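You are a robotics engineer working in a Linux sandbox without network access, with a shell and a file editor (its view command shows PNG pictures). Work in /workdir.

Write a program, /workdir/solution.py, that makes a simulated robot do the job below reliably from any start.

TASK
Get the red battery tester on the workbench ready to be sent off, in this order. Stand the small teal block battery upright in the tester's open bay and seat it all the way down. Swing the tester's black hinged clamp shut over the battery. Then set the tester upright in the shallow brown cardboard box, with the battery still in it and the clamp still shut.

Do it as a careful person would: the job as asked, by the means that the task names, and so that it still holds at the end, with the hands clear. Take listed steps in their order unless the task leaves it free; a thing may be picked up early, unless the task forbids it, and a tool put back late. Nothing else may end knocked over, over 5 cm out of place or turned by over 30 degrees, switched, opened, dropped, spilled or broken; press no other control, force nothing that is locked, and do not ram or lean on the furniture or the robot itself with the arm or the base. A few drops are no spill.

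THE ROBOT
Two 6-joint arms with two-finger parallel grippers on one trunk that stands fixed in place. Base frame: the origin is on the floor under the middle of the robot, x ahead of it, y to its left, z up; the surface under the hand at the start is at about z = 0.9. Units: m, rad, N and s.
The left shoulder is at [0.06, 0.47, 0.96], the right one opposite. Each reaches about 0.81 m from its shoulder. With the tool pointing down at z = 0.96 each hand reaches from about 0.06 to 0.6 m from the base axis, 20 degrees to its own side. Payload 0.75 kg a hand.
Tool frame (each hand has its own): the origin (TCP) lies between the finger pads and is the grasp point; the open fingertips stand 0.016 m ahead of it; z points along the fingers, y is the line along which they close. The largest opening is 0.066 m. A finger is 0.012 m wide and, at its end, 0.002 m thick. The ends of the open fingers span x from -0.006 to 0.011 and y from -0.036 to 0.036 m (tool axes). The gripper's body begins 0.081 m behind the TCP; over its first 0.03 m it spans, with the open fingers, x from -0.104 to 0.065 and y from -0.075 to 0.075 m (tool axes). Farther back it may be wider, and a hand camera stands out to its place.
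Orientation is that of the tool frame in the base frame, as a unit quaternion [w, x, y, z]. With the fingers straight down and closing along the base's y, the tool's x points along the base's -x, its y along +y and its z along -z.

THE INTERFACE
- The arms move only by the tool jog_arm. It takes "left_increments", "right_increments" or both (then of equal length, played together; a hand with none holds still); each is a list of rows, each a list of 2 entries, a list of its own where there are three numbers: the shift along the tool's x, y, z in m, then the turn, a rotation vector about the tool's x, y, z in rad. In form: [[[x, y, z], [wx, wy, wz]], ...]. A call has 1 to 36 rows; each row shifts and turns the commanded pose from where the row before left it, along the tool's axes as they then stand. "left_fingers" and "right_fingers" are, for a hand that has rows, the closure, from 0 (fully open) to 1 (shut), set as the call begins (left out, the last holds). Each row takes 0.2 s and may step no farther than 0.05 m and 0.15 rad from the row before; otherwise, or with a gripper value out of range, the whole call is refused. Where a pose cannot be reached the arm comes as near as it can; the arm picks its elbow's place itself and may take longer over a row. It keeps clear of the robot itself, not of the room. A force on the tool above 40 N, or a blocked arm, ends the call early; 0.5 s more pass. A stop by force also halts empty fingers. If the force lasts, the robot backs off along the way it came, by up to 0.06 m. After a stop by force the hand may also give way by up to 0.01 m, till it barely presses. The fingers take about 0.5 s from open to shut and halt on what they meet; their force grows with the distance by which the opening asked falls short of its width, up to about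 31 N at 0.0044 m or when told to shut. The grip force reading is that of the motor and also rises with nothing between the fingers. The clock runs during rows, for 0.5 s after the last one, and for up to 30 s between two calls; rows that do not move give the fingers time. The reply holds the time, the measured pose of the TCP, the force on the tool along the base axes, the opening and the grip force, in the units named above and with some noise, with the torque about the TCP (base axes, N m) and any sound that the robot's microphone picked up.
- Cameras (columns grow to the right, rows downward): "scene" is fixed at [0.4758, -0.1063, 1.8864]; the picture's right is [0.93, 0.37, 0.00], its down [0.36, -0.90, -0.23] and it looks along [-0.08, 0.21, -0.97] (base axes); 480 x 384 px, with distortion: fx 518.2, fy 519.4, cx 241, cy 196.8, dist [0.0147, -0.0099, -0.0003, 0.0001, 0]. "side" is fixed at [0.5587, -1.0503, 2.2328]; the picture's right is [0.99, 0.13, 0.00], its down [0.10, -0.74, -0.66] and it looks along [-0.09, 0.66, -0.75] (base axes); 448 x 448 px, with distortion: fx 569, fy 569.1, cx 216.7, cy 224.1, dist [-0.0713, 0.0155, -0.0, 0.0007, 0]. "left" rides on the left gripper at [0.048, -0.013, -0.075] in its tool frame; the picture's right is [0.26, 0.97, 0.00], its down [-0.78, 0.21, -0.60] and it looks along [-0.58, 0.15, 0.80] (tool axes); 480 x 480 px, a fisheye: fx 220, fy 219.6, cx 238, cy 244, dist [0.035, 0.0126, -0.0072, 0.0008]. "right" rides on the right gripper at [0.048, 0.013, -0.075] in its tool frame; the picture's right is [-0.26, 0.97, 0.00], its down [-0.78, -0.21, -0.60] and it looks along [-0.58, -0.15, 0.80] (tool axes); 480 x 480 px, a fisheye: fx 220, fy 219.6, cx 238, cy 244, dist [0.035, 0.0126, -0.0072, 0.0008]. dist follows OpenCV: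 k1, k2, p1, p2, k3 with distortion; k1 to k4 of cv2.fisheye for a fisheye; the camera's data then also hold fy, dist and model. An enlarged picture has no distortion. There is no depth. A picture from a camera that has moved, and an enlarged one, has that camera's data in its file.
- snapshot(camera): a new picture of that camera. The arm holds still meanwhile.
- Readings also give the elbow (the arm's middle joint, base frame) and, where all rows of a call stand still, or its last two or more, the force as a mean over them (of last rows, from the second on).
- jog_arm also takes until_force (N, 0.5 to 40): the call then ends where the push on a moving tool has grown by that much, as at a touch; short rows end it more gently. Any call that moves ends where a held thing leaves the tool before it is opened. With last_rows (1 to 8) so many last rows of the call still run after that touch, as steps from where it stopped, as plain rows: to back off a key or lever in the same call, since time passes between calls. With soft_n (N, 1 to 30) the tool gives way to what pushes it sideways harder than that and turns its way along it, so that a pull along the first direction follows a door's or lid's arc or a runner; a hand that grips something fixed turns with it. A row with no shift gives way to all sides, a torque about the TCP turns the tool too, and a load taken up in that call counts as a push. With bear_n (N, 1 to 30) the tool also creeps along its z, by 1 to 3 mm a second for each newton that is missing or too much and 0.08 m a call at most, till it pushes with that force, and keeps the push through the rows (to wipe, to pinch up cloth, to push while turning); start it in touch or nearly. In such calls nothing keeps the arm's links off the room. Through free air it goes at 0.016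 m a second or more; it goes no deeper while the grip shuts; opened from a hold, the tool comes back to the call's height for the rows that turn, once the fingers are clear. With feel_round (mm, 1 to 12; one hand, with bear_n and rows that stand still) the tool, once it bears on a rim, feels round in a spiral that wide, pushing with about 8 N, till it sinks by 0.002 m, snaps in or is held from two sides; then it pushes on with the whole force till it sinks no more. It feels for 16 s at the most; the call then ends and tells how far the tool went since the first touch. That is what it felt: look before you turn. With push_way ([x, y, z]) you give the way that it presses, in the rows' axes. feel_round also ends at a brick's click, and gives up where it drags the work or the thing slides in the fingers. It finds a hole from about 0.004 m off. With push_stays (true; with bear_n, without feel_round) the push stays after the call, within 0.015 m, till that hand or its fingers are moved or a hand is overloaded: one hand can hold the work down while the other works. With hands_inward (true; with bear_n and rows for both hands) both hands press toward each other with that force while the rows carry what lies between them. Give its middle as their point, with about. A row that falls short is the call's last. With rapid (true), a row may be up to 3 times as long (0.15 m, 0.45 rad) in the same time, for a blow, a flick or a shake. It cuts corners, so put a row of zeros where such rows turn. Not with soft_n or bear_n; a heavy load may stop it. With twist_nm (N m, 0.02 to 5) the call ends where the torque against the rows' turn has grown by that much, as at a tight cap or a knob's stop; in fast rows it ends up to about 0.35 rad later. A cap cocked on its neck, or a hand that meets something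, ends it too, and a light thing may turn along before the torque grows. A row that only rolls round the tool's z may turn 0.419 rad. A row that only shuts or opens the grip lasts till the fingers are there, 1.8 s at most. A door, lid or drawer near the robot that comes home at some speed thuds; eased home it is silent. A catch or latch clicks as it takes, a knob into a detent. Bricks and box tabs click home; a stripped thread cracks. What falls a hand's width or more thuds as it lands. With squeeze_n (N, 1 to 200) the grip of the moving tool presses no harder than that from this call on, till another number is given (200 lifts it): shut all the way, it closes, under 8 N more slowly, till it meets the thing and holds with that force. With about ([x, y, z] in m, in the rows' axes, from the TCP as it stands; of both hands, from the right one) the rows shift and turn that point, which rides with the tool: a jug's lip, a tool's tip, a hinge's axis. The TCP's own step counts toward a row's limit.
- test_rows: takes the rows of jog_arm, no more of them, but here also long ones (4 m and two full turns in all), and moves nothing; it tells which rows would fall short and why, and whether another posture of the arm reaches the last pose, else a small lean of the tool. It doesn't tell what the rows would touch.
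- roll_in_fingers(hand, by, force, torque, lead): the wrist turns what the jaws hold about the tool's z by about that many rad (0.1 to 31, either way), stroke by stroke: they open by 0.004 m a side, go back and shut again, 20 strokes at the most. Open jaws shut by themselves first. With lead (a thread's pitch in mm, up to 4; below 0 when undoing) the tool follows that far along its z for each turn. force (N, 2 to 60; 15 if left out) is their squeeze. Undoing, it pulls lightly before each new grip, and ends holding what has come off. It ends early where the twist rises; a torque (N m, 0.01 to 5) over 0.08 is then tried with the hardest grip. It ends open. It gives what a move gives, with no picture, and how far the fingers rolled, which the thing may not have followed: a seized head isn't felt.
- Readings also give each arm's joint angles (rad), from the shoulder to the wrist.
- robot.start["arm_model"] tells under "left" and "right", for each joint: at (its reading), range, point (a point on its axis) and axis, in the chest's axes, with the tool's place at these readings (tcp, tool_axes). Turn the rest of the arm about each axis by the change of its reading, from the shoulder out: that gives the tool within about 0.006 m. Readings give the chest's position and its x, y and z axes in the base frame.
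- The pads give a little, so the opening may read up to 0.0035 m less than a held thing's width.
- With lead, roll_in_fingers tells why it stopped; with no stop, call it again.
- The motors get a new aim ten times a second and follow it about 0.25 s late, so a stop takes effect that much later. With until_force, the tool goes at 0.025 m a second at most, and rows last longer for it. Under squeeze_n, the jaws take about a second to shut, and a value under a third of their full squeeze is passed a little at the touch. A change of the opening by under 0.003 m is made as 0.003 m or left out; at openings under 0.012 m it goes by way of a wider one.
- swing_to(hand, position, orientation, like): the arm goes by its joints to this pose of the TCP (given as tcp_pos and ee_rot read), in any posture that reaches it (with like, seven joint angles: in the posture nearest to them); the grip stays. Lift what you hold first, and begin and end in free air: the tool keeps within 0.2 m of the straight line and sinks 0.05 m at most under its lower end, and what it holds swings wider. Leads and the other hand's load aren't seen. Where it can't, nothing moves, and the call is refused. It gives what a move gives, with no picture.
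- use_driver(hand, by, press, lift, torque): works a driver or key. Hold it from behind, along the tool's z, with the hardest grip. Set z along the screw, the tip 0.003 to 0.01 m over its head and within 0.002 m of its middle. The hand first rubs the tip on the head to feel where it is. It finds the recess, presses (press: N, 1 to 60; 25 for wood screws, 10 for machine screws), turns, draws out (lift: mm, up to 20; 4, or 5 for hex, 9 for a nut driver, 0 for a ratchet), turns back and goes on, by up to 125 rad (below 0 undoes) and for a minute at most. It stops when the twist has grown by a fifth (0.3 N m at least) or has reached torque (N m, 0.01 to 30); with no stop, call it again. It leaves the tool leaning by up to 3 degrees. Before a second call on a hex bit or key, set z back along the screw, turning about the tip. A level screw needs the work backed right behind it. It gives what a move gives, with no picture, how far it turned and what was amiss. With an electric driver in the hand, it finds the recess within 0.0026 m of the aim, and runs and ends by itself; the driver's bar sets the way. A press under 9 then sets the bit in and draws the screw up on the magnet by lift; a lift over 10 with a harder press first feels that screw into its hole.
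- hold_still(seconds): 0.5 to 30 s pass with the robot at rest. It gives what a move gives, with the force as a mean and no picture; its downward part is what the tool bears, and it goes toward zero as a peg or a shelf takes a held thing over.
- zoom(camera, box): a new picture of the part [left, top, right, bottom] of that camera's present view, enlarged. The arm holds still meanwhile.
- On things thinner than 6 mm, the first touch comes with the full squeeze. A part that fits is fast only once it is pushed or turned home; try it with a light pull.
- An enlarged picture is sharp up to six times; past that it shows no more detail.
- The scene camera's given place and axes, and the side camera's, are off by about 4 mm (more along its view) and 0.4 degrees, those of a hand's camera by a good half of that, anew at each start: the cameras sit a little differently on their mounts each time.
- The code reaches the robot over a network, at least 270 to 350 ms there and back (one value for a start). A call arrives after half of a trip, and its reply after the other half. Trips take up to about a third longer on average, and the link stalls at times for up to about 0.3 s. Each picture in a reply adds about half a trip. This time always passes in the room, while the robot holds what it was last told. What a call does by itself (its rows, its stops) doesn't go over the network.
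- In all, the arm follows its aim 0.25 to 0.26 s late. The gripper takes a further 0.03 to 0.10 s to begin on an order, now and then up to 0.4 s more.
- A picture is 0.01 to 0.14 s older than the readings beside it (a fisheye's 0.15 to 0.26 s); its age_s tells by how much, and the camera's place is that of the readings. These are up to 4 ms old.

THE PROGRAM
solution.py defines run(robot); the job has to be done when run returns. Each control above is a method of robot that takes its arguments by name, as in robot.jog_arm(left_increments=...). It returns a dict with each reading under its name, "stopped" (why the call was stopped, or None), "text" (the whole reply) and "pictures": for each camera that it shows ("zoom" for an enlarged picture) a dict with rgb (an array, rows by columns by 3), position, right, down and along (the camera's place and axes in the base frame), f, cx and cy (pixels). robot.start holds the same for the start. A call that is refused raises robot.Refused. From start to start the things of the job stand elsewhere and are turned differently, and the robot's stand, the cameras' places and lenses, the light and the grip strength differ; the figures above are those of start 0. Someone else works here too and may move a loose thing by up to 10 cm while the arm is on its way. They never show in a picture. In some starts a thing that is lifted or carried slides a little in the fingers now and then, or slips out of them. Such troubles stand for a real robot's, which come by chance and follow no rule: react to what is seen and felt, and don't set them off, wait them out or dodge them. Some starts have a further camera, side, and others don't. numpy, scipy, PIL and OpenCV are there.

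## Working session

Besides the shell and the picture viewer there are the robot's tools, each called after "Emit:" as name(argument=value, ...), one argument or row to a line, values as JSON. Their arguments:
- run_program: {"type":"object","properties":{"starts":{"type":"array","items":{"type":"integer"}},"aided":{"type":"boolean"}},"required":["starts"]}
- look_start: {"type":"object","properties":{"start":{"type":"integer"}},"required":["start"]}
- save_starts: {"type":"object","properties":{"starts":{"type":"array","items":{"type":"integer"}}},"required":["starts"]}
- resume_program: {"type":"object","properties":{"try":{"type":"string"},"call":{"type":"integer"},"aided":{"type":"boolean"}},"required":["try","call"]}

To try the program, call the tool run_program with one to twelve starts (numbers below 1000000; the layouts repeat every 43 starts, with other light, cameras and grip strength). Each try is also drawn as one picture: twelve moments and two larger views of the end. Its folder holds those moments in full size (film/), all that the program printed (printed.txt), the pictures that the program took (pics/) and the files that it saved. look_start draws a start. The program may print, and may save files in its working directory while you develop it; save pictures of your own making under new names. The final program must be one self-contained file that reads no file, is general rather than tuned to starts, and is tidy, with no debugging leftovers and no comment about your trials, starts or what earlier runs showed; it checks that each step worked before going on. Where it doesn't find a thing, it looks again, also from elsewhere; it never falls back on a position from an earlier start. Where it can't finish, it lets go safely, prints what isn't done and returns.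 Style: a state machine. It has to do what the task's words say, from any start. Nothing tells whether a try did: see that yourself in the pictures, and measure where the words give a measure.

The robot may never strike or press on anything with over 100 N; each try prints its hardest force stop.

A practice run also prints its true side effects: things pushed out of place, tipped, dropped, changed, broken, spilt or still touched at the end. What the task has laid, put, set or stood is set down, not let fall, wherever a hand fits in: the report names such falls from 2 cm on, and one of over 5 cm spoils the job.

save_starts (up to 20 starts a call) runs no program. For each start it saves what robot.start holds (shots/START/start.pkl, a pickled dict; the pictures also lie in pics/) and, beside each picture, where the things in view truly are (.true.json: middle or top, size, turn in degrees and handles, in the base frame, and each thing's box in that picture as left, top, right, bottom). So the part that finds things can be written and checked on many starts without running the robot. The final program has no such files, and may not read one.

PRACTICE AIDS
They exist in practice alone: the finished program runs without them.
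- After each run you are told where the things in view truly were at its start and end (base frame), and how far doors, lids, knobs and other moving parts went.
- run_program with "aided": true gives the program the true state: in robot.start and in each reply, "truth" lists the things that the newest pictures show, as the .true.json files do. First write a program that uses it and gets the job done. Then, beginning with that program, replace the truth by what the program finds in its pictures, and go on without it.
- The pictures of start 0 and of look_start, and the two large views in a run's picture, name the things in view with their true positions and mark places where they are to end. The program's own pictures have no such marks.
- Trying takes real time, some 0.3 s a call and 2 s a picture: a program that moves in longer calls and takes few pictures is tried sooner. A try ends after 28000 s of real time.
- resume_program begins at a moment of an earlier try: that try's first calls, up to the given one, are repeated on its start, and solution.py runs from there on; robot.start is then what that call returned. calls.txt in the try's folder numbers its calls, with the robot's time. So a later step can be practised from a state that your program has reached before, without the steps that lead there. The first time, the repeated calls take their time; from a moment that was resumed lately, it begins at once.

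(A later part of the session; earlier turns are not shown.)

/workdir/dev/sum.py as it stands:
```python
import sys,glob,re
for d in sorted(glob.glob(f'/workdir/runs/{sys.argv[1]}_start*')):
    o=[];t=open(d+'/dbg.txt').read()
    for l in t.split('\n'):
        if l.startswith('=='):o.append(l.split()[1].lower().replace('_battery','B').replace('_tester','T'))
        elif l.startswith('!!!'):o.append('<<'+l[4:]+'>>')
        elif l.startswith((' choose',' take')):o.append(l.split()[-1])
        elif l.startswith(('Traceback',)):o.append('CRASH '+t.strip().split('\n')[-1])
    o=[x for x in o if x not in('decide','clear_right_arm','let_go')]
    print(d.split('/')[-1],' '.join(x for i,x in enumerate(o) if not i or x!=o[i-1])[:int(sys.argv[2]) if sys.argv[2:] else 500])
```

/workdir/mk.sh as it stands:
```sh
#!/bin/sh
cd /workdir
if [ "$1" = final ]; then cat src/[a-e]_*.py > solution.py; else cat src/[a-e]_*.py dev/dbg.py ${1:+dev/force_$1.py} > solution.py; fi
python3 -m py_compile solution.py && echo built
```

Emit:
run_program(
  starts=[4011,4054,4097,31,4013,4014],
  aided=true,
)

```text
start 4011: the program ran to its end; ended at 221 s after 119 calls; force stops 0; side effects: none; picture: runs/049_start4011/film.png
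truly, at the start (base frame, m): block battery middle [0.447, 0.242, 0.924], turned 120.0 degrees; battery tester bay top [0.598, 0.19, 0.93], turned 53.0 degrees; battery tester contact clamp middle [0.574, 0.158, 1.016], turned to 115.0 degrees (shut 0.0, open 115.0); battery tester middle [0.64, 0.19, 0.939], turned 143.0 degrees; ornament box top [0.55, -0.05, 0.904], turned -180.0 degrees; empty can middle [0.45, -0.45, 0.961], turned -90.0 degrees; battery tester test button middle [0.626, 0.228, 0.938], slid to -0.0 (shut 0.0, open 0.004); pool water tester read button middle [0.587, 0.45, 0.943], slid to -0.0 (shut 0.0, open 0.004); ornament box middle [0.55, -0.05, 0.93], turned -180.0 degrees
truly, at the end (base frame, m): block battery middle [0.485, -0.027, 0.958], turned 49.0 degrees; battery tester bay top [0.485, -0.027, 0.934], turned -41.0 degrees; battery tester contact clamp middle [0.489, -0.031, 0.988], turned to 1.1 degrees (shut 0.0, open 115.0); battery tester middle [0.482, -0.069, 0.943], turned 49.0 degrees; ornament box top [0.55, -0.05, 0.904], turned -180.0 degrees; empty can middle [0.45, -0.45, 0.961], turned -90.0 degrees; battery tester test button middle [0.521, -0.058, 0.942], slid to -0.0 (shut 0.0, open 0.004); ornament box middle [0.55, -0.05, 0.93], turned -180.0 degrees
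truly, parts that move: battery tester contact clamp turns from 0 (shut) to 115 (open) degrees: 115 at the start, 1.1 to 115 on the way, 1.1 at the end; battery tester test button slides from 0 (shut) to 4 (open) mm: -0 at the start, -0 to -0 on the way, -0 at the end; pool water tester read button slides from 0 (shut) to 4 (open) mm: -0 at the start, -0 to -0 on the way, -0 at the end; pool water tester light cap turns from 0 (shut) to 110 (open) degrees: -0 at the start, -0 to -0 on the way, -0 at the end; battery drawer slides from 0 (shut) to 400 (open) mm: 0 at the start, 0 to 0 on the way, 0 at the end; pool test drawer slides from 0 (shut) to 400 (open) mm: 0 at the start, 0 to 0 on the way, 0 at the end; date label printer power switch turns from 0 (shut) to 36 (open) degrees: -0 at the start, -0 to -0 on the way, -0 at the end; date label printer print button slides from 0 (shut) to 4 (open) mm: -0 at the start, -0 to -0 on the way, -0 at the end
Done.

start 4054: the program ran to its end; ended at 292 s after 151 calls; force stops 0; side effects: none; picture: runs/049_start4054/film.png
truly, at the start (base frame, m): block battery middle [0.447, 0.242, 0.924], turned 120.0 degrees; battery tester bay top [0.598, 0.19, 0.93], turned 53.0 degrees; battery tester contact clamp middle [0.574, 0.158, 1.016], turned to 115.0 degrees (shut 0.0, open 115.0); battery tester middle [0.64, 0.19, 0.939], turned 143.0 degrees; ornament box top [0.55, -0.05, 0.904], turned -180.0 degrees; empty can middle [0.45, -0.45, 0.961], turned -90.0 degrees; battery tester test button middle [0.626, 0.228, 0.938], slid to -0.0 (shut 0.0, open 0.004); pool water tester read button middle [0.587, 0.45, 0.943], slid to -0.0 (shut 0.0, open 0.004); ornament box middle [0.55,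 -0.05, 0.93], turned -180.0 degrees
truly, at the end (base frame, m): block battery middle [0.481, -0.027, 0.958], turned 49.0 degrees; battery tester bay top [0.482, -0.028, 0.934], turned -42.0 degrees; battery tester contact clamp middle [0.485, -0.031, 0.988], turned to 1.2 degrees (shut 0.0, open 115.0); battery tester middle [0.478, -0.07, 0.943], turned 48.0 degrees; ornament box top [0.55, -0.05, 0.904], turned 180.0 degrees; empty can middle [0.45, -0.45, 0.961], turned -90.0 degrees; battery tester test button middle [0.517, -0.059, 0.942], slid to -0.0 (shut 0.0, open 0.004); ornament box middle [0.55, -0.05, 0.93], turned 180.0 degrees
truly, parts that move: battery tester contact clamp turns from 0 (shut) to 115 (open) degrees: 115 at the start, 1.2 to 115 on the way, 1.2 at the end; battery tester test button slides from 0 (shut) to 4 (open) mm: -0 at the start, -0 to -0 on the way, -0 at the end; pool water tester read button slides from 0 (shut) to 4 (open) mm: -0 at the start, -0 to -0 on the way, -0 at the end; pool water tester light cap turns from 0 (shut) to 110 (open) degrees: -0 at the start, -0 to -0 on the way, -0 at the end; battery drawer slides from 0 (shut) to 400 (open) mm: 0 at the start, 0 to 0 on the way, 0 at the end; pool test drawer slides from 0 (shut) to 400 (open) mm: 0 at the start, 0 to 0 on the way, 0 at the end; date label printer power switch turns from 0 (shut) to 36 (open) degrees: -0 at the start, -0 to -0 on the way, -0 at the end; date label printer print button slides from 0 (shut) to 4 (open) mm: -0 at the start, -0 to -0 on the way, -0 at the end
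Done.

start 4097: the program ran to its end; ended at 280 s after 146 calls; force stops 0; side effects: none; picture: runs/049_start4097/film.png
truly, at the start (base frame, m): block battery middle [0.447, 0.242, 0.924], turned 120.0 degrees; battery tester bay top [0.598, 0.19, 0.93], turned 53.0 degrees; battery tester contact clamp middle [0.574, 0.158, 1.016], turned to 115.0 degrees (shut 0.0, open 115.0); battery tester middle [0.64, 0.19, 0.939], turned 143.0 degrees; ornament box top [0.55, -0.05, 0.904], turned -180.0 degrees; empty can middle [0.45, -0.45, 0.961], turned -90.0 degrees; battery tester test button middle [0.626, 0.228, 0.938], slid to -0.0 (shut 0.0, open 0.004); ornament box middle [0.55, -0.05, 0.93], turned -180.0 degrees; pool water tester read button middle [0.587, 0.45, 0.943], slid to -0.0 (shut 0.0, open 0.004)
truly, at the end (base frame, m): block battery middle [0.482, -0.027, 0.958], turned 49.0 degrees; battery tester bay top [0.48, -0.024, 0.934], turned -42.0 degrees; battery tester contact clamp middle [0.484, -0.028, 0.988], turned to 1.0 degrees (shut 0.0, open 115.0); battery tester middle [0.476, -0.066, 0.943], turned 48.0 degrees; ornament box top [0.55, -0.05, 0.904], turned -180.0 degrees; empty can middle [0.45, -0.45, 0.961], turned -90.0 degrees; battery tester test button middle [0.515, -0.055, 0.942], slid to -0.0 (shut 0.0, open 0.004); ornament box middle [0.55, -0.05, 0.93], turned -180.0 degrees
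truly, parts that move: battery tester contact clamp turns from 0 (shut) to 115 (open) degrees: 115 at the start, 1 to 115 on the way, 1 at the end; battery tester test button slides from 0 (shut) to 4 (open) mm: -0 at the start, -0 to -0 on the way, -0 at the end; pool water tester read button slides from 0 (shut) to 4 (open) mm: -0 at the start, -0 to -0 on the way, -0 at the end; pool water tester light cap turns from 0 (shut) to 110 (open) degrees: -0 at the start, -0 to -0 on the way, -0 at the end; battery drawer slides from 0 (shut) to 400 (open) mm: 0 at the start, 0 to 0 on the way, 0 at the end; pool test drawer slides from 0 (shut) to 400 (open) mm: 0 at the start, 0 to 0 on the way, 0 at the end; date label printer power switch turns from 0 (shut) to 36 (open) degrees: -0 at the start, -0 to -0 on the way, -0 at the end; date label printer print button slides from 0 (shut) to 4 (open) mm: -0 at the start, -0 to -0 on the way, -0 at the end
Done.

start 31: the program ran to its end; ended at 407 s after 224 calls; force stops 0; side effects: none; picture: runs/049_start31/film.png
truly, at the start (base frame, m): block battery middle [0.48, 0.195, 0.924], turned 101.0 degrees; battery tester bay top [0.635, 0.159, 0.93], turned 119.0 degrees; battery tester contact clamp middle [0.654, 0.124, 1.016], turned to 115.0 degrees (shut 0.0, open 115.0); battery tester middle [0.652, 0.197, 0.939], turned -151.0 degrees; ornament box top [0.55, -0.05, 0.904], turned -180.0 degrees; empty can middle [0.45, -0.45, 0.961], turned -90.0 degrees; battery tester test button middle [0.612, 0.199, 0.938], slid to -0.0 (shut 0.0, open 0.004); ornament box middle [0.55, -0.05, 0.93], turned -180.0 degrees; pool water tester read button middle [0.587, 0.45, 0.943], slid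 to -0.0 (shut 0.0, open 0.004)
truly, at the end (base frame, m): block battery middle [0.484, -0.028, 0.958], turned 49.0 degrees; battery tester bay top [0.482, -0.027, 0.934], turned -40.0 degrees; battery tester contact clamp middle [0.486, -0.03, 0.988], turned to 1.0 degrees (shut 0.0, open 115.0); battery tester middle [0.479, -0.069, 0.943], turned 50.0 degrees; ornament box top [0.55, -0.054, 0.904], turned -180.0 degrees; empty can middle [0.45, -0.45, 0.961], turned -90.0 degrees; battery tester test button middle [0.518, -0.057, 0.942], slid to -0.0 (shut 0.0, open 0.004); ornament box middle [0.55, -0.054, 0.93], turned -180.0 degrees
truly, parts that move: battery tester contact clamp turns from 0 (shut) to 115 (open) degrees: 115 at the start, 0.6 to 115 on the way, 1 at the end; battery tester test button slides from 0 (shut) to 4 (open) mm: -0 at the start, -0 to -0 on the way, -0 at the end; pool water tester read button slides from 0 (shut) to 4 (open) mm: -0 at the start, -0 to -0 on the way, -0 at the end; pool water tester light cap turns from 0 (shut) to 110 (open) degrees: -0 at the start, -0 to -0 on the way, -0 at the end; battery drawer slides from 0 (shut) to 400 (open) mm: 0 at the start, 0 to 0 on the way, 0 at the end; pool test drawer slides from 0 (shut) to 400 (open) mm: 0 at the start, 0 to 0 on the way, 0 at the end; date label printer power switch turns from 0 (shut) to 36 (open) degrees: -0 at the start, -0 to -0 on the way, -0 at the end; date label printer print button slides from 0 (shut) to 4 (open) mm: -0 at the start, -0 to -0 on the way, -0 at the end
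Done.

start 4013: the program ran to its end; ended at 195 s after 107 calls; force stops 0; side effects: none; picture: runs/049_start4013/film.png
truly, at the start (base frame, m): block battery middle [0.416, 0.291, 0.924], turned -84.0 degrees; battery tester bay top [0.605, 0.266, 0.93], turned -69.0 degrees; battery tester contact clamp middle [0.591, 0.304, 1.016], turned to 115.0 degrees (shut 0.0, open 115.0); battery tester middle [0.582, 0.231, 0.939], turned 21.0 degrees; ornament box top [0.49, -0.024, 0.904], turned -4.0 degrees; empty can middle [0.45, -0.45, 0.961], turned -90.0 degrees; pool water tester read button middle [0.587, 0.45, 0.943], slid to -0.0 (shut 0.0, open 0.004); battery tester test button middle [0.622, 0.222, 0.938], slid to -0.0 (shut 0.0, open 0.004); ornament box middle [0.49, -0.024, 0.93], turned -4.0 degrees; pool water tester middle [0.65, 0.45, 0.922], turned -90.0 degrees; pool water tester light cap middle [0.687, 0.45, 0.973], turned to -0.0 degrees (shut 0.0, open 110.0)
truly, at the end (base frame, m): block battery middle [0.574, 0.001, 0.958], turned 58.0 degrees; battery tester bay top [0.57, 0.002, 0.934], turned -32.0 degrees; battery tester contact clamp middle [0.574, -0.001, 0.988], turned to 1.0 degrees (shut 0.0, open 115.0); battery tester middle [0.573, -0.04, 0.943], turned 58.0 degrees; ornament box top [0.49, -0.024, 0.904], turned -4.0 degrees; empty can middle [0.45, -0.45, 0.961], turned -90.0 degrees; ornament box middle [0.49, -0.024, 0.93], turned -4.0 degrees; battery tester test button middle [0.609, -0.023, 0.942], slid to -0.0 (shut 0.0, open 0.004); pool water tester read button middle [0.587, 0.45, 0.943], slid to -0.0 (shut 0.0, open 0.004)
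truly, parts that move: battery tester contact clamp turns from 0 (shut) to 115 (open) degrees: 115 at the start, 1 to 115 on the way, 1 at the end; pool water tester read button slides from 0 (shut) to 4 (open) mm: -0 at the start, -0 to -0 on the way, -0 at the end; battery tester test button slides from 0 (shut) to 4 (open) mm: -0 at the start, -0 to -0 on the way, -0 at the end; pool water tester light cap turns from 0 (shut) to 110 (open) degrees: -0 at the start, -0 to -0 on the way, -0 at the end; battery drawer slides from 0 (shut) to 400 (open) mm: 0 at the start, 0 to 0 on the way, 0 at the end; pool test drawer slides from 0 (shut) to 400 (open) mm: 0 at the start, 0 to 0 on the way, 0 at the end; date label printer power switch turns from 0 (shut) to 36 (open) degrees: -0 at the start, -0 to -0 on the way, -0 at the end; date label printer print button slides from 0 (shut) to 4 (open) mm: -0 at the start, -0 to -0 on the way, -0 at the end
Done.

start 4014: the program ran to its end; ended at 211 s after 118 calls; force stops 0; side effects: none; picture: runs/049_start4014/film.png
truly, at the start (base frame, m): block battery middle [0.571, 0.282, 0.924], turned -39.0 degrees; battery tester bay top [0.626, 0.135, 0.93], turned -100.0 degrees; battery tester contact clamp middle [0.633, 0.175, 1.016], turned to 115.0 degrees (shut 0.0, open 115.0); battery tester middle [0.588, 0.117, 0.939], turned -10.0 degrees; ornament box top [0.5, -0.1, 0.904], turned 180.0 degrees; ornament box middle [0.5, -0.1, 0.93], turned 180.0 degrees; pool water tester read button middle [0.537, 0.4, 0.943], slid to -0.0 (shut 0.0, open 0.004); battery tester test button middle [0.618, 0.089, 0.938], slid to -0.0 (shut 0.0, open 0.004); pool water tester light cap middle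 [0.637, 0.4, 0.973], turned to -0.0 degrees (shut 0.0, open 110.0); pool water tester middle [0.6, 0.4, 0.922], turned -90.0 degrees
truly, at the end (base frame, m): block battery middle [0.433, -0.075, 0.958], turned 50.0 degrees; battery tester bay top [0.434, -0.075, 0.934], turned -40.0 degrees; battery tester contact clamp middle [0.438, -0.078, 0.988], turned to 1.1 degrees (shut 0.0, open 115.0); battery tester middle [0.431, -0.117, 0.943], turned 50.0 degrees; ornament box top [0.5, -0.1, 0.904], turned 180.0 degrees; empty can middle [0.4, -0.5, 0.961], turned -90.0 degrees; pool water tester read button middle [0.537, 0.4, 0.943], slid to -0.0 (shut 0.0, open 0.004); battery tester test button middle [0.47, -0.105, 0.942], slid to -0.0 (shut 0.0, open 0.004); ornament box middle [0.5, -0.1, 0.93], turned 180.0 degrees; pool water tester light cap middle [0.637, 0.4, 0.973], turned to -0.0 degrees (shut 0.0, open 110.0); pool water tester middle [0.6, 0.4, 0.922], turned -90.0 degrees
truly, parts that move: battery tester contact clamp turns from 0 (shut) to 115 (open) degrees: 115 at the start, 1.1 to 115 on the way, 1.1 at the end; pool water tester read button slides from 0 (shut) to 4 (open) mm: -0 at the start, -0 to -0 on the way, -0 at the end; battery tester test button slides from 0 (shut) to 4 (open) mm: -0 at the start, -0 to -0 on the way, -0 at the end; pool water tester light cap turns from 0 (shut) to 110 (open) degrees: -0 at the start, -0 to -0 on the way, -0 at the end; battery drawer slides from 0 (shut) to 400 (open) mm: 0 at the start, 0 to 0 on the way, 0 at the end; pool test drawer slides from 0 (shut) to 400 (open) mm: 0 at the start, 0 to 0 on the way, 0 at the end; date label printer power switch turns from 0 (shut) to 36 (open) degrees: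 -0 at the start, -0 to -0 on the way, -0 at the end; date label printer print button slides from 0 (shut) to 4 (open) mm: -0 at the start, -0 to -0 on the way, -0 at the end
Done.
```

```bash
cd /workdir; python3 dev/sum.py 049 1500; grep -n "fit_held" runs/049_start4011/dbg.txt | cut -c1-100; awk '/== TAKE_TESTER/{f=1} f' runs/049_start31/dbg.txt | cut -c1-200 | head -120
```

```text
049_start31 survey shift h90t-0 takeB h90t40 seatB inspect shift h90t35 <<the arm stopped short (stopped in row 6 (left hand): the held thing left the tool; the commanded pose is now the measured one)>> survey shut_clamp h180t45 inspect shift h90t20 inspect takeT h-90t47P boxT <<the arm stopped short (stopped in row 7 (left hand): the held thing left the tool; the commanded pose is now the measured one)>> survey shift h90t-0 inspect takeT h-90t47P boxT inspect withdraw
049_start4011 survey shift h180t45 inspect takeB h90t35 seatB inspect shut_clamp h180t45 inspect takeT h-90t47P boxT inspect withdraw
049_start4013 survey takeB h-0t30 seatB inspect shut_clamp h-0t45 inspect shift h-90t20 inspect takeT h-90t50P boxT inspect withdraw
049_start4014 survey shift h-0t50 inspect takeB h90t15 seatB inspect shut_clamp h-0t45 inspect takeT h-90t50P boxT inspect withdraw
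049_start4054 survey shift h180t45 <<the tester has moved>> survey shift h180t50 inspect shift h-90t40 takeB h90t15 seatB inspect shut_clamp h180t45 inspect takeT h-90t47P boxT inspect withdraw
049_start4097 survey shift h180t45 inspect takeB h90t35 seatB inspect shut_clamp h180t45 inspect takeT h-90t47P boxT <<the arm stopped short (stopped in row 5 (left hand): the held thing left the tool; the commanded pose is now the measured one)>> survey takeT h-90t47P boxT inspect withdraw
72:   fit_held_battery #51 0.76 0.58 45 (446,244,14.5 y119 l0.4)
78:   fit_held_battery #55 0.89 0.55 42 (446,245,92.4 y119 l0.1)
83:   fit_held_battery #59 0.89 0.49 38 (465,376,77.7 y136 l0.2)
88:   fit_held_battery #62 0.84 0.55 42 (446,353,59.4 y136 l0.2)
95:   fit_held_battery #67 0.86 0.51 39 (448,352,50.2 y136 l0.2)
== TAKE_TESTER T(548,253,0.0 y150 l0.0) BNone cl0 loadedTrue dq[0 0 -0 -1 1 -4] off[2 3 -0]
 choose h-90t47P
 take tester h-90t47P
   search_tester #144 0.91 0.91 304 (548,252,0.7 y151 l0.1)
   .145 t260 n17 p[474 191 93] e[-0 -2 -1] q[4 13]6 s51 F24 op46/0 t[549 250 39]150/0 a[507 241 54]150/0 cl1  
   refit_tester #146 0.75 0.75 265 (547,254,-1.3 y150 l0.3)
   .147 t264 n5 p[483 211 70] e[-1 -0 -5] q[47 1]5 s64 F22 op46/0 t[549 250 39]150/0 a[507 241 54]150/0 cl1  
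   .148 t265 n1 p[484 212 74] e[1 -0 -0] q[51 9]7 s63 F9 op46/0 t[549 250 39]150/0 a[507 241 54]150/0 cl1  
   refit_tester #149 0.80 0.80 265 (547,255,-0.1 y150 l0.2)
   .150 t268 n5 p[491 226 63] e[-0 -0 4] q[45 -7]9 s72 F21 op46/0 t[549 250 39]150/0 a[507 241 54]150/0 cl1  
   .151 t269 n1 p[491 227 59] e[-1 1 -1] q[8 1]7 s73 F21 op46/0 t[549 250 39]150/0 a[507 241 54]150/0 cl1  
   .152 t272 n8 p[492 227 57] e[0 1 -2] q[9 4]3 s74 F3 op40/33 t[548 250 39]150/0 a[506 242 54]150/0 cl1  
   .153 t274 n4 p[492 227 57] e[0 1 -3] q[11 2]5 s74 F3 op46/0 t[548 250 39]150/0 a[506 242 54]150/0 cl1  
   .154 t275 n1 p[491 224 63] e[0 -1 4] q[11 5]5 s70 F21 op46/0 t[548 250 39]150/0 a[506 242 54]150/0 cl1  
   .155 t276 n1 p[490 225 57] e[-1 -0 -3] q[15 3]3 s74 F12 op46/0 t[548 250 39]150/0 a[506 242 54]150/0 cl1  
   .156 t277 n1 p[490 225 58] e[-0 -1 -1] q[17 12]4 s73 F15 op46/0 t[548 250 39]150/0 a[506 242 54]150/0 cl1  
   .157 t279 n8 p[490 225 59] e[-0 -0 0] q[16 8]6 s72 F16 op24/33 t[548 250 40]150/0 a[506 243 54]150/0 cl1  
   best_fit #158 0.82 0.82 168 (546,254,1.1 y150 l0.3)
   tip in load [33.8 44.5 44.9] turn [0 -0 -0]
   .159 t282 n4 p[490 224 68] e[-0 -0 -6] q[56 7]12 s68 F10 op24/33 t[548 250 48]150/1 a[506 242 63]150/1 cl1  
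   .160 t283 n3 p[490 224 71] e[0 -0 -3] q[63 2]17 s67 F16 op24/33 t[548 250 51]150/0 a[506 242 66]150/0 cl1  
   best_fit #161 0.83 0.83 171 (546,254,12.8 y150 l0.7)
   tip in load [33.9 44.2 44.9] turn [0 -0 -0]
== BOX_TESTER T(547,255,0.0 y150 l0.0) BNone cl0 loadedTrue dq[0 0 -0 -1 1 -4] off[2 3 0]
   .162 t286 n7 p[490 225 148] e[-1 1 -4] q[44 25]19 s42 F11 op24/33 t[547 250 126]150/3 a[506 243 142]150/3 cl1  
   best_fit #163 0.86 0.86 187 (544,253,87.9 y150 l2.6)
   tip in load [33.9 43.8 45.1] turn [2 -0 0]
   .164 t290 n18 p[466 143 163] e[32 118 11] q[79 -89]1034 s93 F6 op0/23 t[483 172 39]131/0 a[444 179 54]132/0 cl1 stopped in row 7 (left hand): the held thing left the tool; the commanded pose is now
   .165 t290 n0 p[464 143 162] e[31 119 11] q[1 -2]10 s92 F19 op0/23 t[483 172 39]131/0 a[444 179 54]132/0 cl1  
!!! the arm stopped short (stopped in row 7 (left hand): the held thing left the tool; the commanded pose is now the measured one)
== LET_GO T(547,255,0.0 y150 l0.0) BNone cl0 loadedTrue dq[0 0 -0 -1 1 -4] off[2 3 0]
   .166 t292 n4 p[464 142 162] e[30 118 11] q[7 6]6 s91 F19 op46/0 t[483 172 39]131/0 a[444 179 54]132/0 cl1  
== SURVEY T(547,255,0.0 y150 l0.0) BNone cl0 loadedTrue dq[0 0 -0 -1 1 -4] off[2 3 0]
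   .167 t296 n11 p[247 148 276] e[3 -1 -4] q[30 23]10 s56 F9 op66/0 t[483 172 39]131/0 a[444 179 54]132/0 cl1  
   .169 t299 n8 p[243 149 281] e[-2 -0 1] q[31 2]10 s71 F23 op66/0 t[483 172 39]131/0 a[444 179 54]132/0 cl1  
   search_tester #171 0.87 0.87 289 (482,176,0.3 y131 l0.2)
   search_tester #172 0.51 0.51 197 (476,186,-0.2 y133 l0.0)
   search_tester #168 0.95 0.95 265 (487,175,-2.8 y130 l1.8)
   search_tester #170 0.96 0.96 216 (484,173,-1.5 y130 l2.5)
   .173 t306 n11 p[443 250 187] e[2 2 -2] q[0 17]4 s144 F16 op66/0 t[483 172 39]131/0 a[444 179 54]132/0 cl1  
   refit_tester #174 0.75 0.75 264 (483,175,-0.1 y131 l0.4)
   clamp_angle 3 0.87
   fit_tester #174 0.80 0.80 271 (483,175,0.1 y131 l0.3)
   clamp_angle 2 0.88
   fit_tester #174 0.80 0.80 271 (483,175,0.1 y131 l0.3)
   search_box (548,-50,0.0 y0 l0.0) 0.56
   .176 t313 n7 p[358 152 260] e[-2 2 2] q[26 15]8 s175 F6 op66/0 t[483 172 39]131/0 a[444 179 54]132/0 cl1  
   search_box (548,-48,0.0 y0 l0.0) 0.59
   find_obstacles [730 336 20 22 60] [653 462 104 76 60] [718 330 14 10 72] [646 444 56 98 96] [642 426 34 90 132]
== DECIDE T(482,176,0.0 y131 l0.0) BNone cl0 loadedTrue dq[0 0 -0 -1 1 -4] off[2 3 1]
== SHIFT T(482,176,0.0 y131 l0.0) BNone cl0 loadedTrue dq[0 0 -0 -1 1 -4] off[2 3 1]
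 take tester h90t-0
   search_tester #178 0.87 0.87 289 (482,176,0.3 y131 l0.1)
   .179 t325 n22 p[444 186 93] e[2 -1 -7] q[35 1]4 s74 F21 op56/0 t[483 172 39]131/0 a[444 179 54]132/0 cl1  
   refit_tester #180 0.76 0.76 218 (482,175,1.7 y131 l0.2)
   .181 t328 n4 p[442 185 71] e[-1 -0 -1] q[40 10]4 s86 F24 op56/0 t[483 172 39]131/0 a[444 179 54]132/0 cl1  
   refit_tester #182 0.72 0.72 196 (482,175,0.1 y131 l0.1)
   .183 t332 n5 p[444 184 55] e[1 -1 5] q[4 -6]6 s91 F7 op56/0 t[483 172 39]131/0 a[444 179 54]132/0 cl1  
   .184 t332 n1 p[443 185 50] e[0 -1 0] q[6 -11]8 s92 F7 op56/0 t[483 172 39]131/0 a[444 179 54]132/0 cl1  
   .185 t334 n2 p[443 185 46] e[-0 -0 -0] q[6 -10]10 s94 F12 op55/0 t[483 172 39]131/0 a[444 179 54]132/0 cl1  
   .186 t336 n8 p[443 185 46] e[1 0 -0] q[4 -6]5 s95 F10 op39/33 t[485 171 40]131/0 a[445 178 54]131/0 cl1  
   best_fit #187 0.79 0.79 147 (484,174,-0.9 y131 l1.0)
   tip in load [34.4 19.9 31.7] turn [-1 0 0]
   .188 t339 n4 p[443 185 57] e[-1 0 -4] q[48 10]3 s89 F12 op39/33 t[484 171 40]131/0 a[445 178 54]131/0 cl1  
   .189 t340 n1 p[443 185 57] e[-0 0 -4] q[55 9]5 s89 F11 op39/33 t[484 171 40]131/0 a[445 178 55]131/0 cl1  
   best_fit #190 0.81 0.81 165 (483,174,0.3 y131 l0.9)
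   tip in load [34.3 19.5 41.6] turn [-0 1 0]
 put (482,206,0.0 y120 l0.0)
   .191 t343 n5 p[444 224 76] e[-1 -0 4] q[40 5]8 s104 F20 op27/33 t[479 201 40]121/0 a[442 218 54]120/0 cl1  
 lower (445,224,57.6 y30 l179.9)
   .192 t344 n2 p[445 224 76] e[-0 0 4] q[-3 21]9 s103 F18 op27/33 t[481 201 40]121/0 a[444 218 54]120/0 cl1  
   .193 t345 n2 p[446 224 76] e[1 -0 4] q[-7 -1]2 s103 F24 op27/34 t[481 201 39]120/0 a[444 218 54]120/0 cl1  ['heard: click']
   .194 t347 n4 p[444 226 70] e[-1 1 -2] q[-1 8]1 s105 F6 op56/0 t[481 201 39]120/0 a[444 218 54]120/0 cl1  
   .195 t350 n8 p[447 225 128] e[3 -1 -2] q[40 16]8 s75 F8 op56/0 t[481 201 39]120/0 a[444 218 54]120/0 cl1  
== INSPECT T(482,206,0.0 y120 l0.0) BNone cl0 loadedTrue dq[0 0 -0 -1 1 -4] off[2 3 -1]
   .196 t353 n15 p[450 287 192] e[-3 -1 3] q[38 -5]9 s127 F19 op66/0 t[481 201 39]120/0 a[444 218 54]120/0 cl1  
   refit_tester #197 0.73 0.73 259 (481,204,-2.0 y120 l0.5)
   clamp_angle 2 0.87
   fit_tester #197 0.80 0.80 271 (481,205,-2.1 y120 l0.4)
   clamp_angle 2 0.87
   fit_tester #197 0.80 0.80 271 (481,205,-2.1 y120 l0.4)
== DECIDE T(480,205,0.0 y120 l0.0) BNone cl0 loadedTrue dq[0 0 -0 -1 1 -4] off[2 3 1]
== TAKE_TESTER T(480,205,0.0 y120 l0.0) BNone cl0 loadedTrue dq[0 0 -0 -1 1 -4] off[2 3 1]
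 choose h-90t47P
 take tester h-90t47P
   search_tester #198 0.89 0.89 293 (480,204,0.2 y121 l0.1)
   .199 t365 n22 p[385 189 90] e[-1 -1 -3] q[7 -7]8 s166 F6 op46/0 t[481 201 39]120/0 a[444 218 54]120/0 cl1  
   refit_tester #200 0.79 0.79 275 (481,204,1.5 y120 l0.1)
   .201 t369 n5 p[405 200 74] e[0 1 -0] q[5 -4]9 s172 F5 op46/0 t[481 201 39]120/0 a[444 218 54]120/0 cl1  
   refit_tester #202 0.76 0.76 252 (481,204,0.6 y120 l0.1)
   .203 t372 n5 p[417 207 59] e[-1 0 -1] q[5 -2]12 s176 F6 op46/0 t[481 201 39]120/0 a[444 218 54]120/0 cl1  
   .204 t375 n8 p[417 208 59] e[-1 1 -1] q[7 -1]4 s176 F6 op24/34 t[481 201 40]120/0 a[444 219 54]119/0 cl1  
   best_fit #205 0.84 0.84 179 (480,205,-0.3 y120 l0.4)
   tip in load [33.8 43.2 45.6] turn [0 -0 -1]
   .206 t377 n4 p[417 208 68] e[-1 0 -5] q[50 19]7 s172 F14 op24/33 t[480 202 48]120/1 a[443 220 63]119/1 cl1  
   .207 t378 n1 p[417 208 74] e[-0 -0 1] q[47 20]13 s172 F13 op24/33 t[481 201 54]120/0 a[444 219 69]119/0 cl1  
   best_fit #208 0.85 0.85 183 (479,204,15.2 y120 l0.4)
   tip in load [33.9 42.9 45.6] turn [0 -0 -0]
== BOX_TESTER T(481,204,0.0 y120 l0.0) BNone cl0 loadedTrue dq[0 0 -0 -1 1 -4] off[2 3 -1]
   .209 t381 n6 p[418 208 153] e[0 0 1] q[47 19]7 s138 F12 op24/33 t[481 201 133]120/0 a[444 219 148]120/0 cl1  
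   best_fit #210 0.87 0.87 188 (480,205,94.3 y120 l0.1)
   tip in load [33.9 42.8 45.7] turn [0 -0 -0]
   .211 t385 n14 p[438 22 155] e[1 1 2] q[12 11]11 s107 F22 op24/33 t[458 -41 133]49/1 a[462 0 148]49/1 cl1  
   search_box (545,-53,0.0 y1 l0.0) 0.62
   search_box (545,-50,0.0 y0 l0.0) 0.92
   best_fit #213 0.80 0.80 174 (457,-37,94.8 y49 l0.9)
   tip in load [33.8 43.1 46.0] turn [0 0 -0]
 put (477,-66,4.0 y50 l0.0)
   .214 t390 n7 p[458 -6 77] e[-1 1 -1] q[11 15]16 s105 F19 op24/33 t[478 -68 56]50/1 a[482 -27 70]50/1 cl1  
   best_fit #215 0.80 0.80 171 (476,-66,17.5 y49 l0.4)
   tip in load [33.7 43.7 46.5] turn [-0 0 -1]
 lower (458,-6,63.5 y140 l132.7)
   .216 t391 n2 p[458 -6 72] e[0 0 -1] q[13 -1]16 s107 F5 op24/33 t[479 -68 51]50/0 a[483 -27 65]50/0 cl1  
   .217 t393 n2 p[458 -6 68] e[0 1 0] q[11 5]15 s109 F6 op24/33 t[479 -68 47]50/0 a[483 -27 61]50/0 cl1  
   .218 t394 n2 p[458 -5 64] e[0 1 1] q[8 7]22 s110 F7 op24/33 t[479 -68 44]50/0 a[483 -27 58]50/0 cl1  
   .219 t395 n2 p[459 -6 64] e[1 -0 4] q[3 3]12 s110 F6 op24/33 t[479 -68 44]50/0 a[483 -28 58]49/0 cl1  
   .220 t397 n4 p[458 -8 64] e[0 -1 3] q[5 5]11 s110 F6 op46/0 t[479 -69 43]50/0 a[484 -28 58]49/0 cl1  
   .221 t399 n8 p[431 15 106] e[1 -1 -2] q[46 -1]3 s129 F20 op46/0 t[479 -69 43]50/0 a[484 -28 58]49/0 cl1  
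== INSPECT T(477,-66,4.0 y50 l0.0) BNone cl0 loadedTrue dq[0 0 -0 -1 1 -4] off[2 3 -1]
   .222 t402 n10 p[479 61 172] e[-1 -0 4] q[9 6]6 s61 F22 op66/0 t[479 -69 43]50/0 a[484 -28 58]49/0 cl1  
```

```bash
cd /workdir; ./mk.sh final; awk 'length>120{print FILENAME": "FNR}' solution.py; cp solution.py dev/final_v3.py; md5sum solution.py
```

```text
built
f6a098be5de39d65ad5e74479c2bc519  solution.py
```

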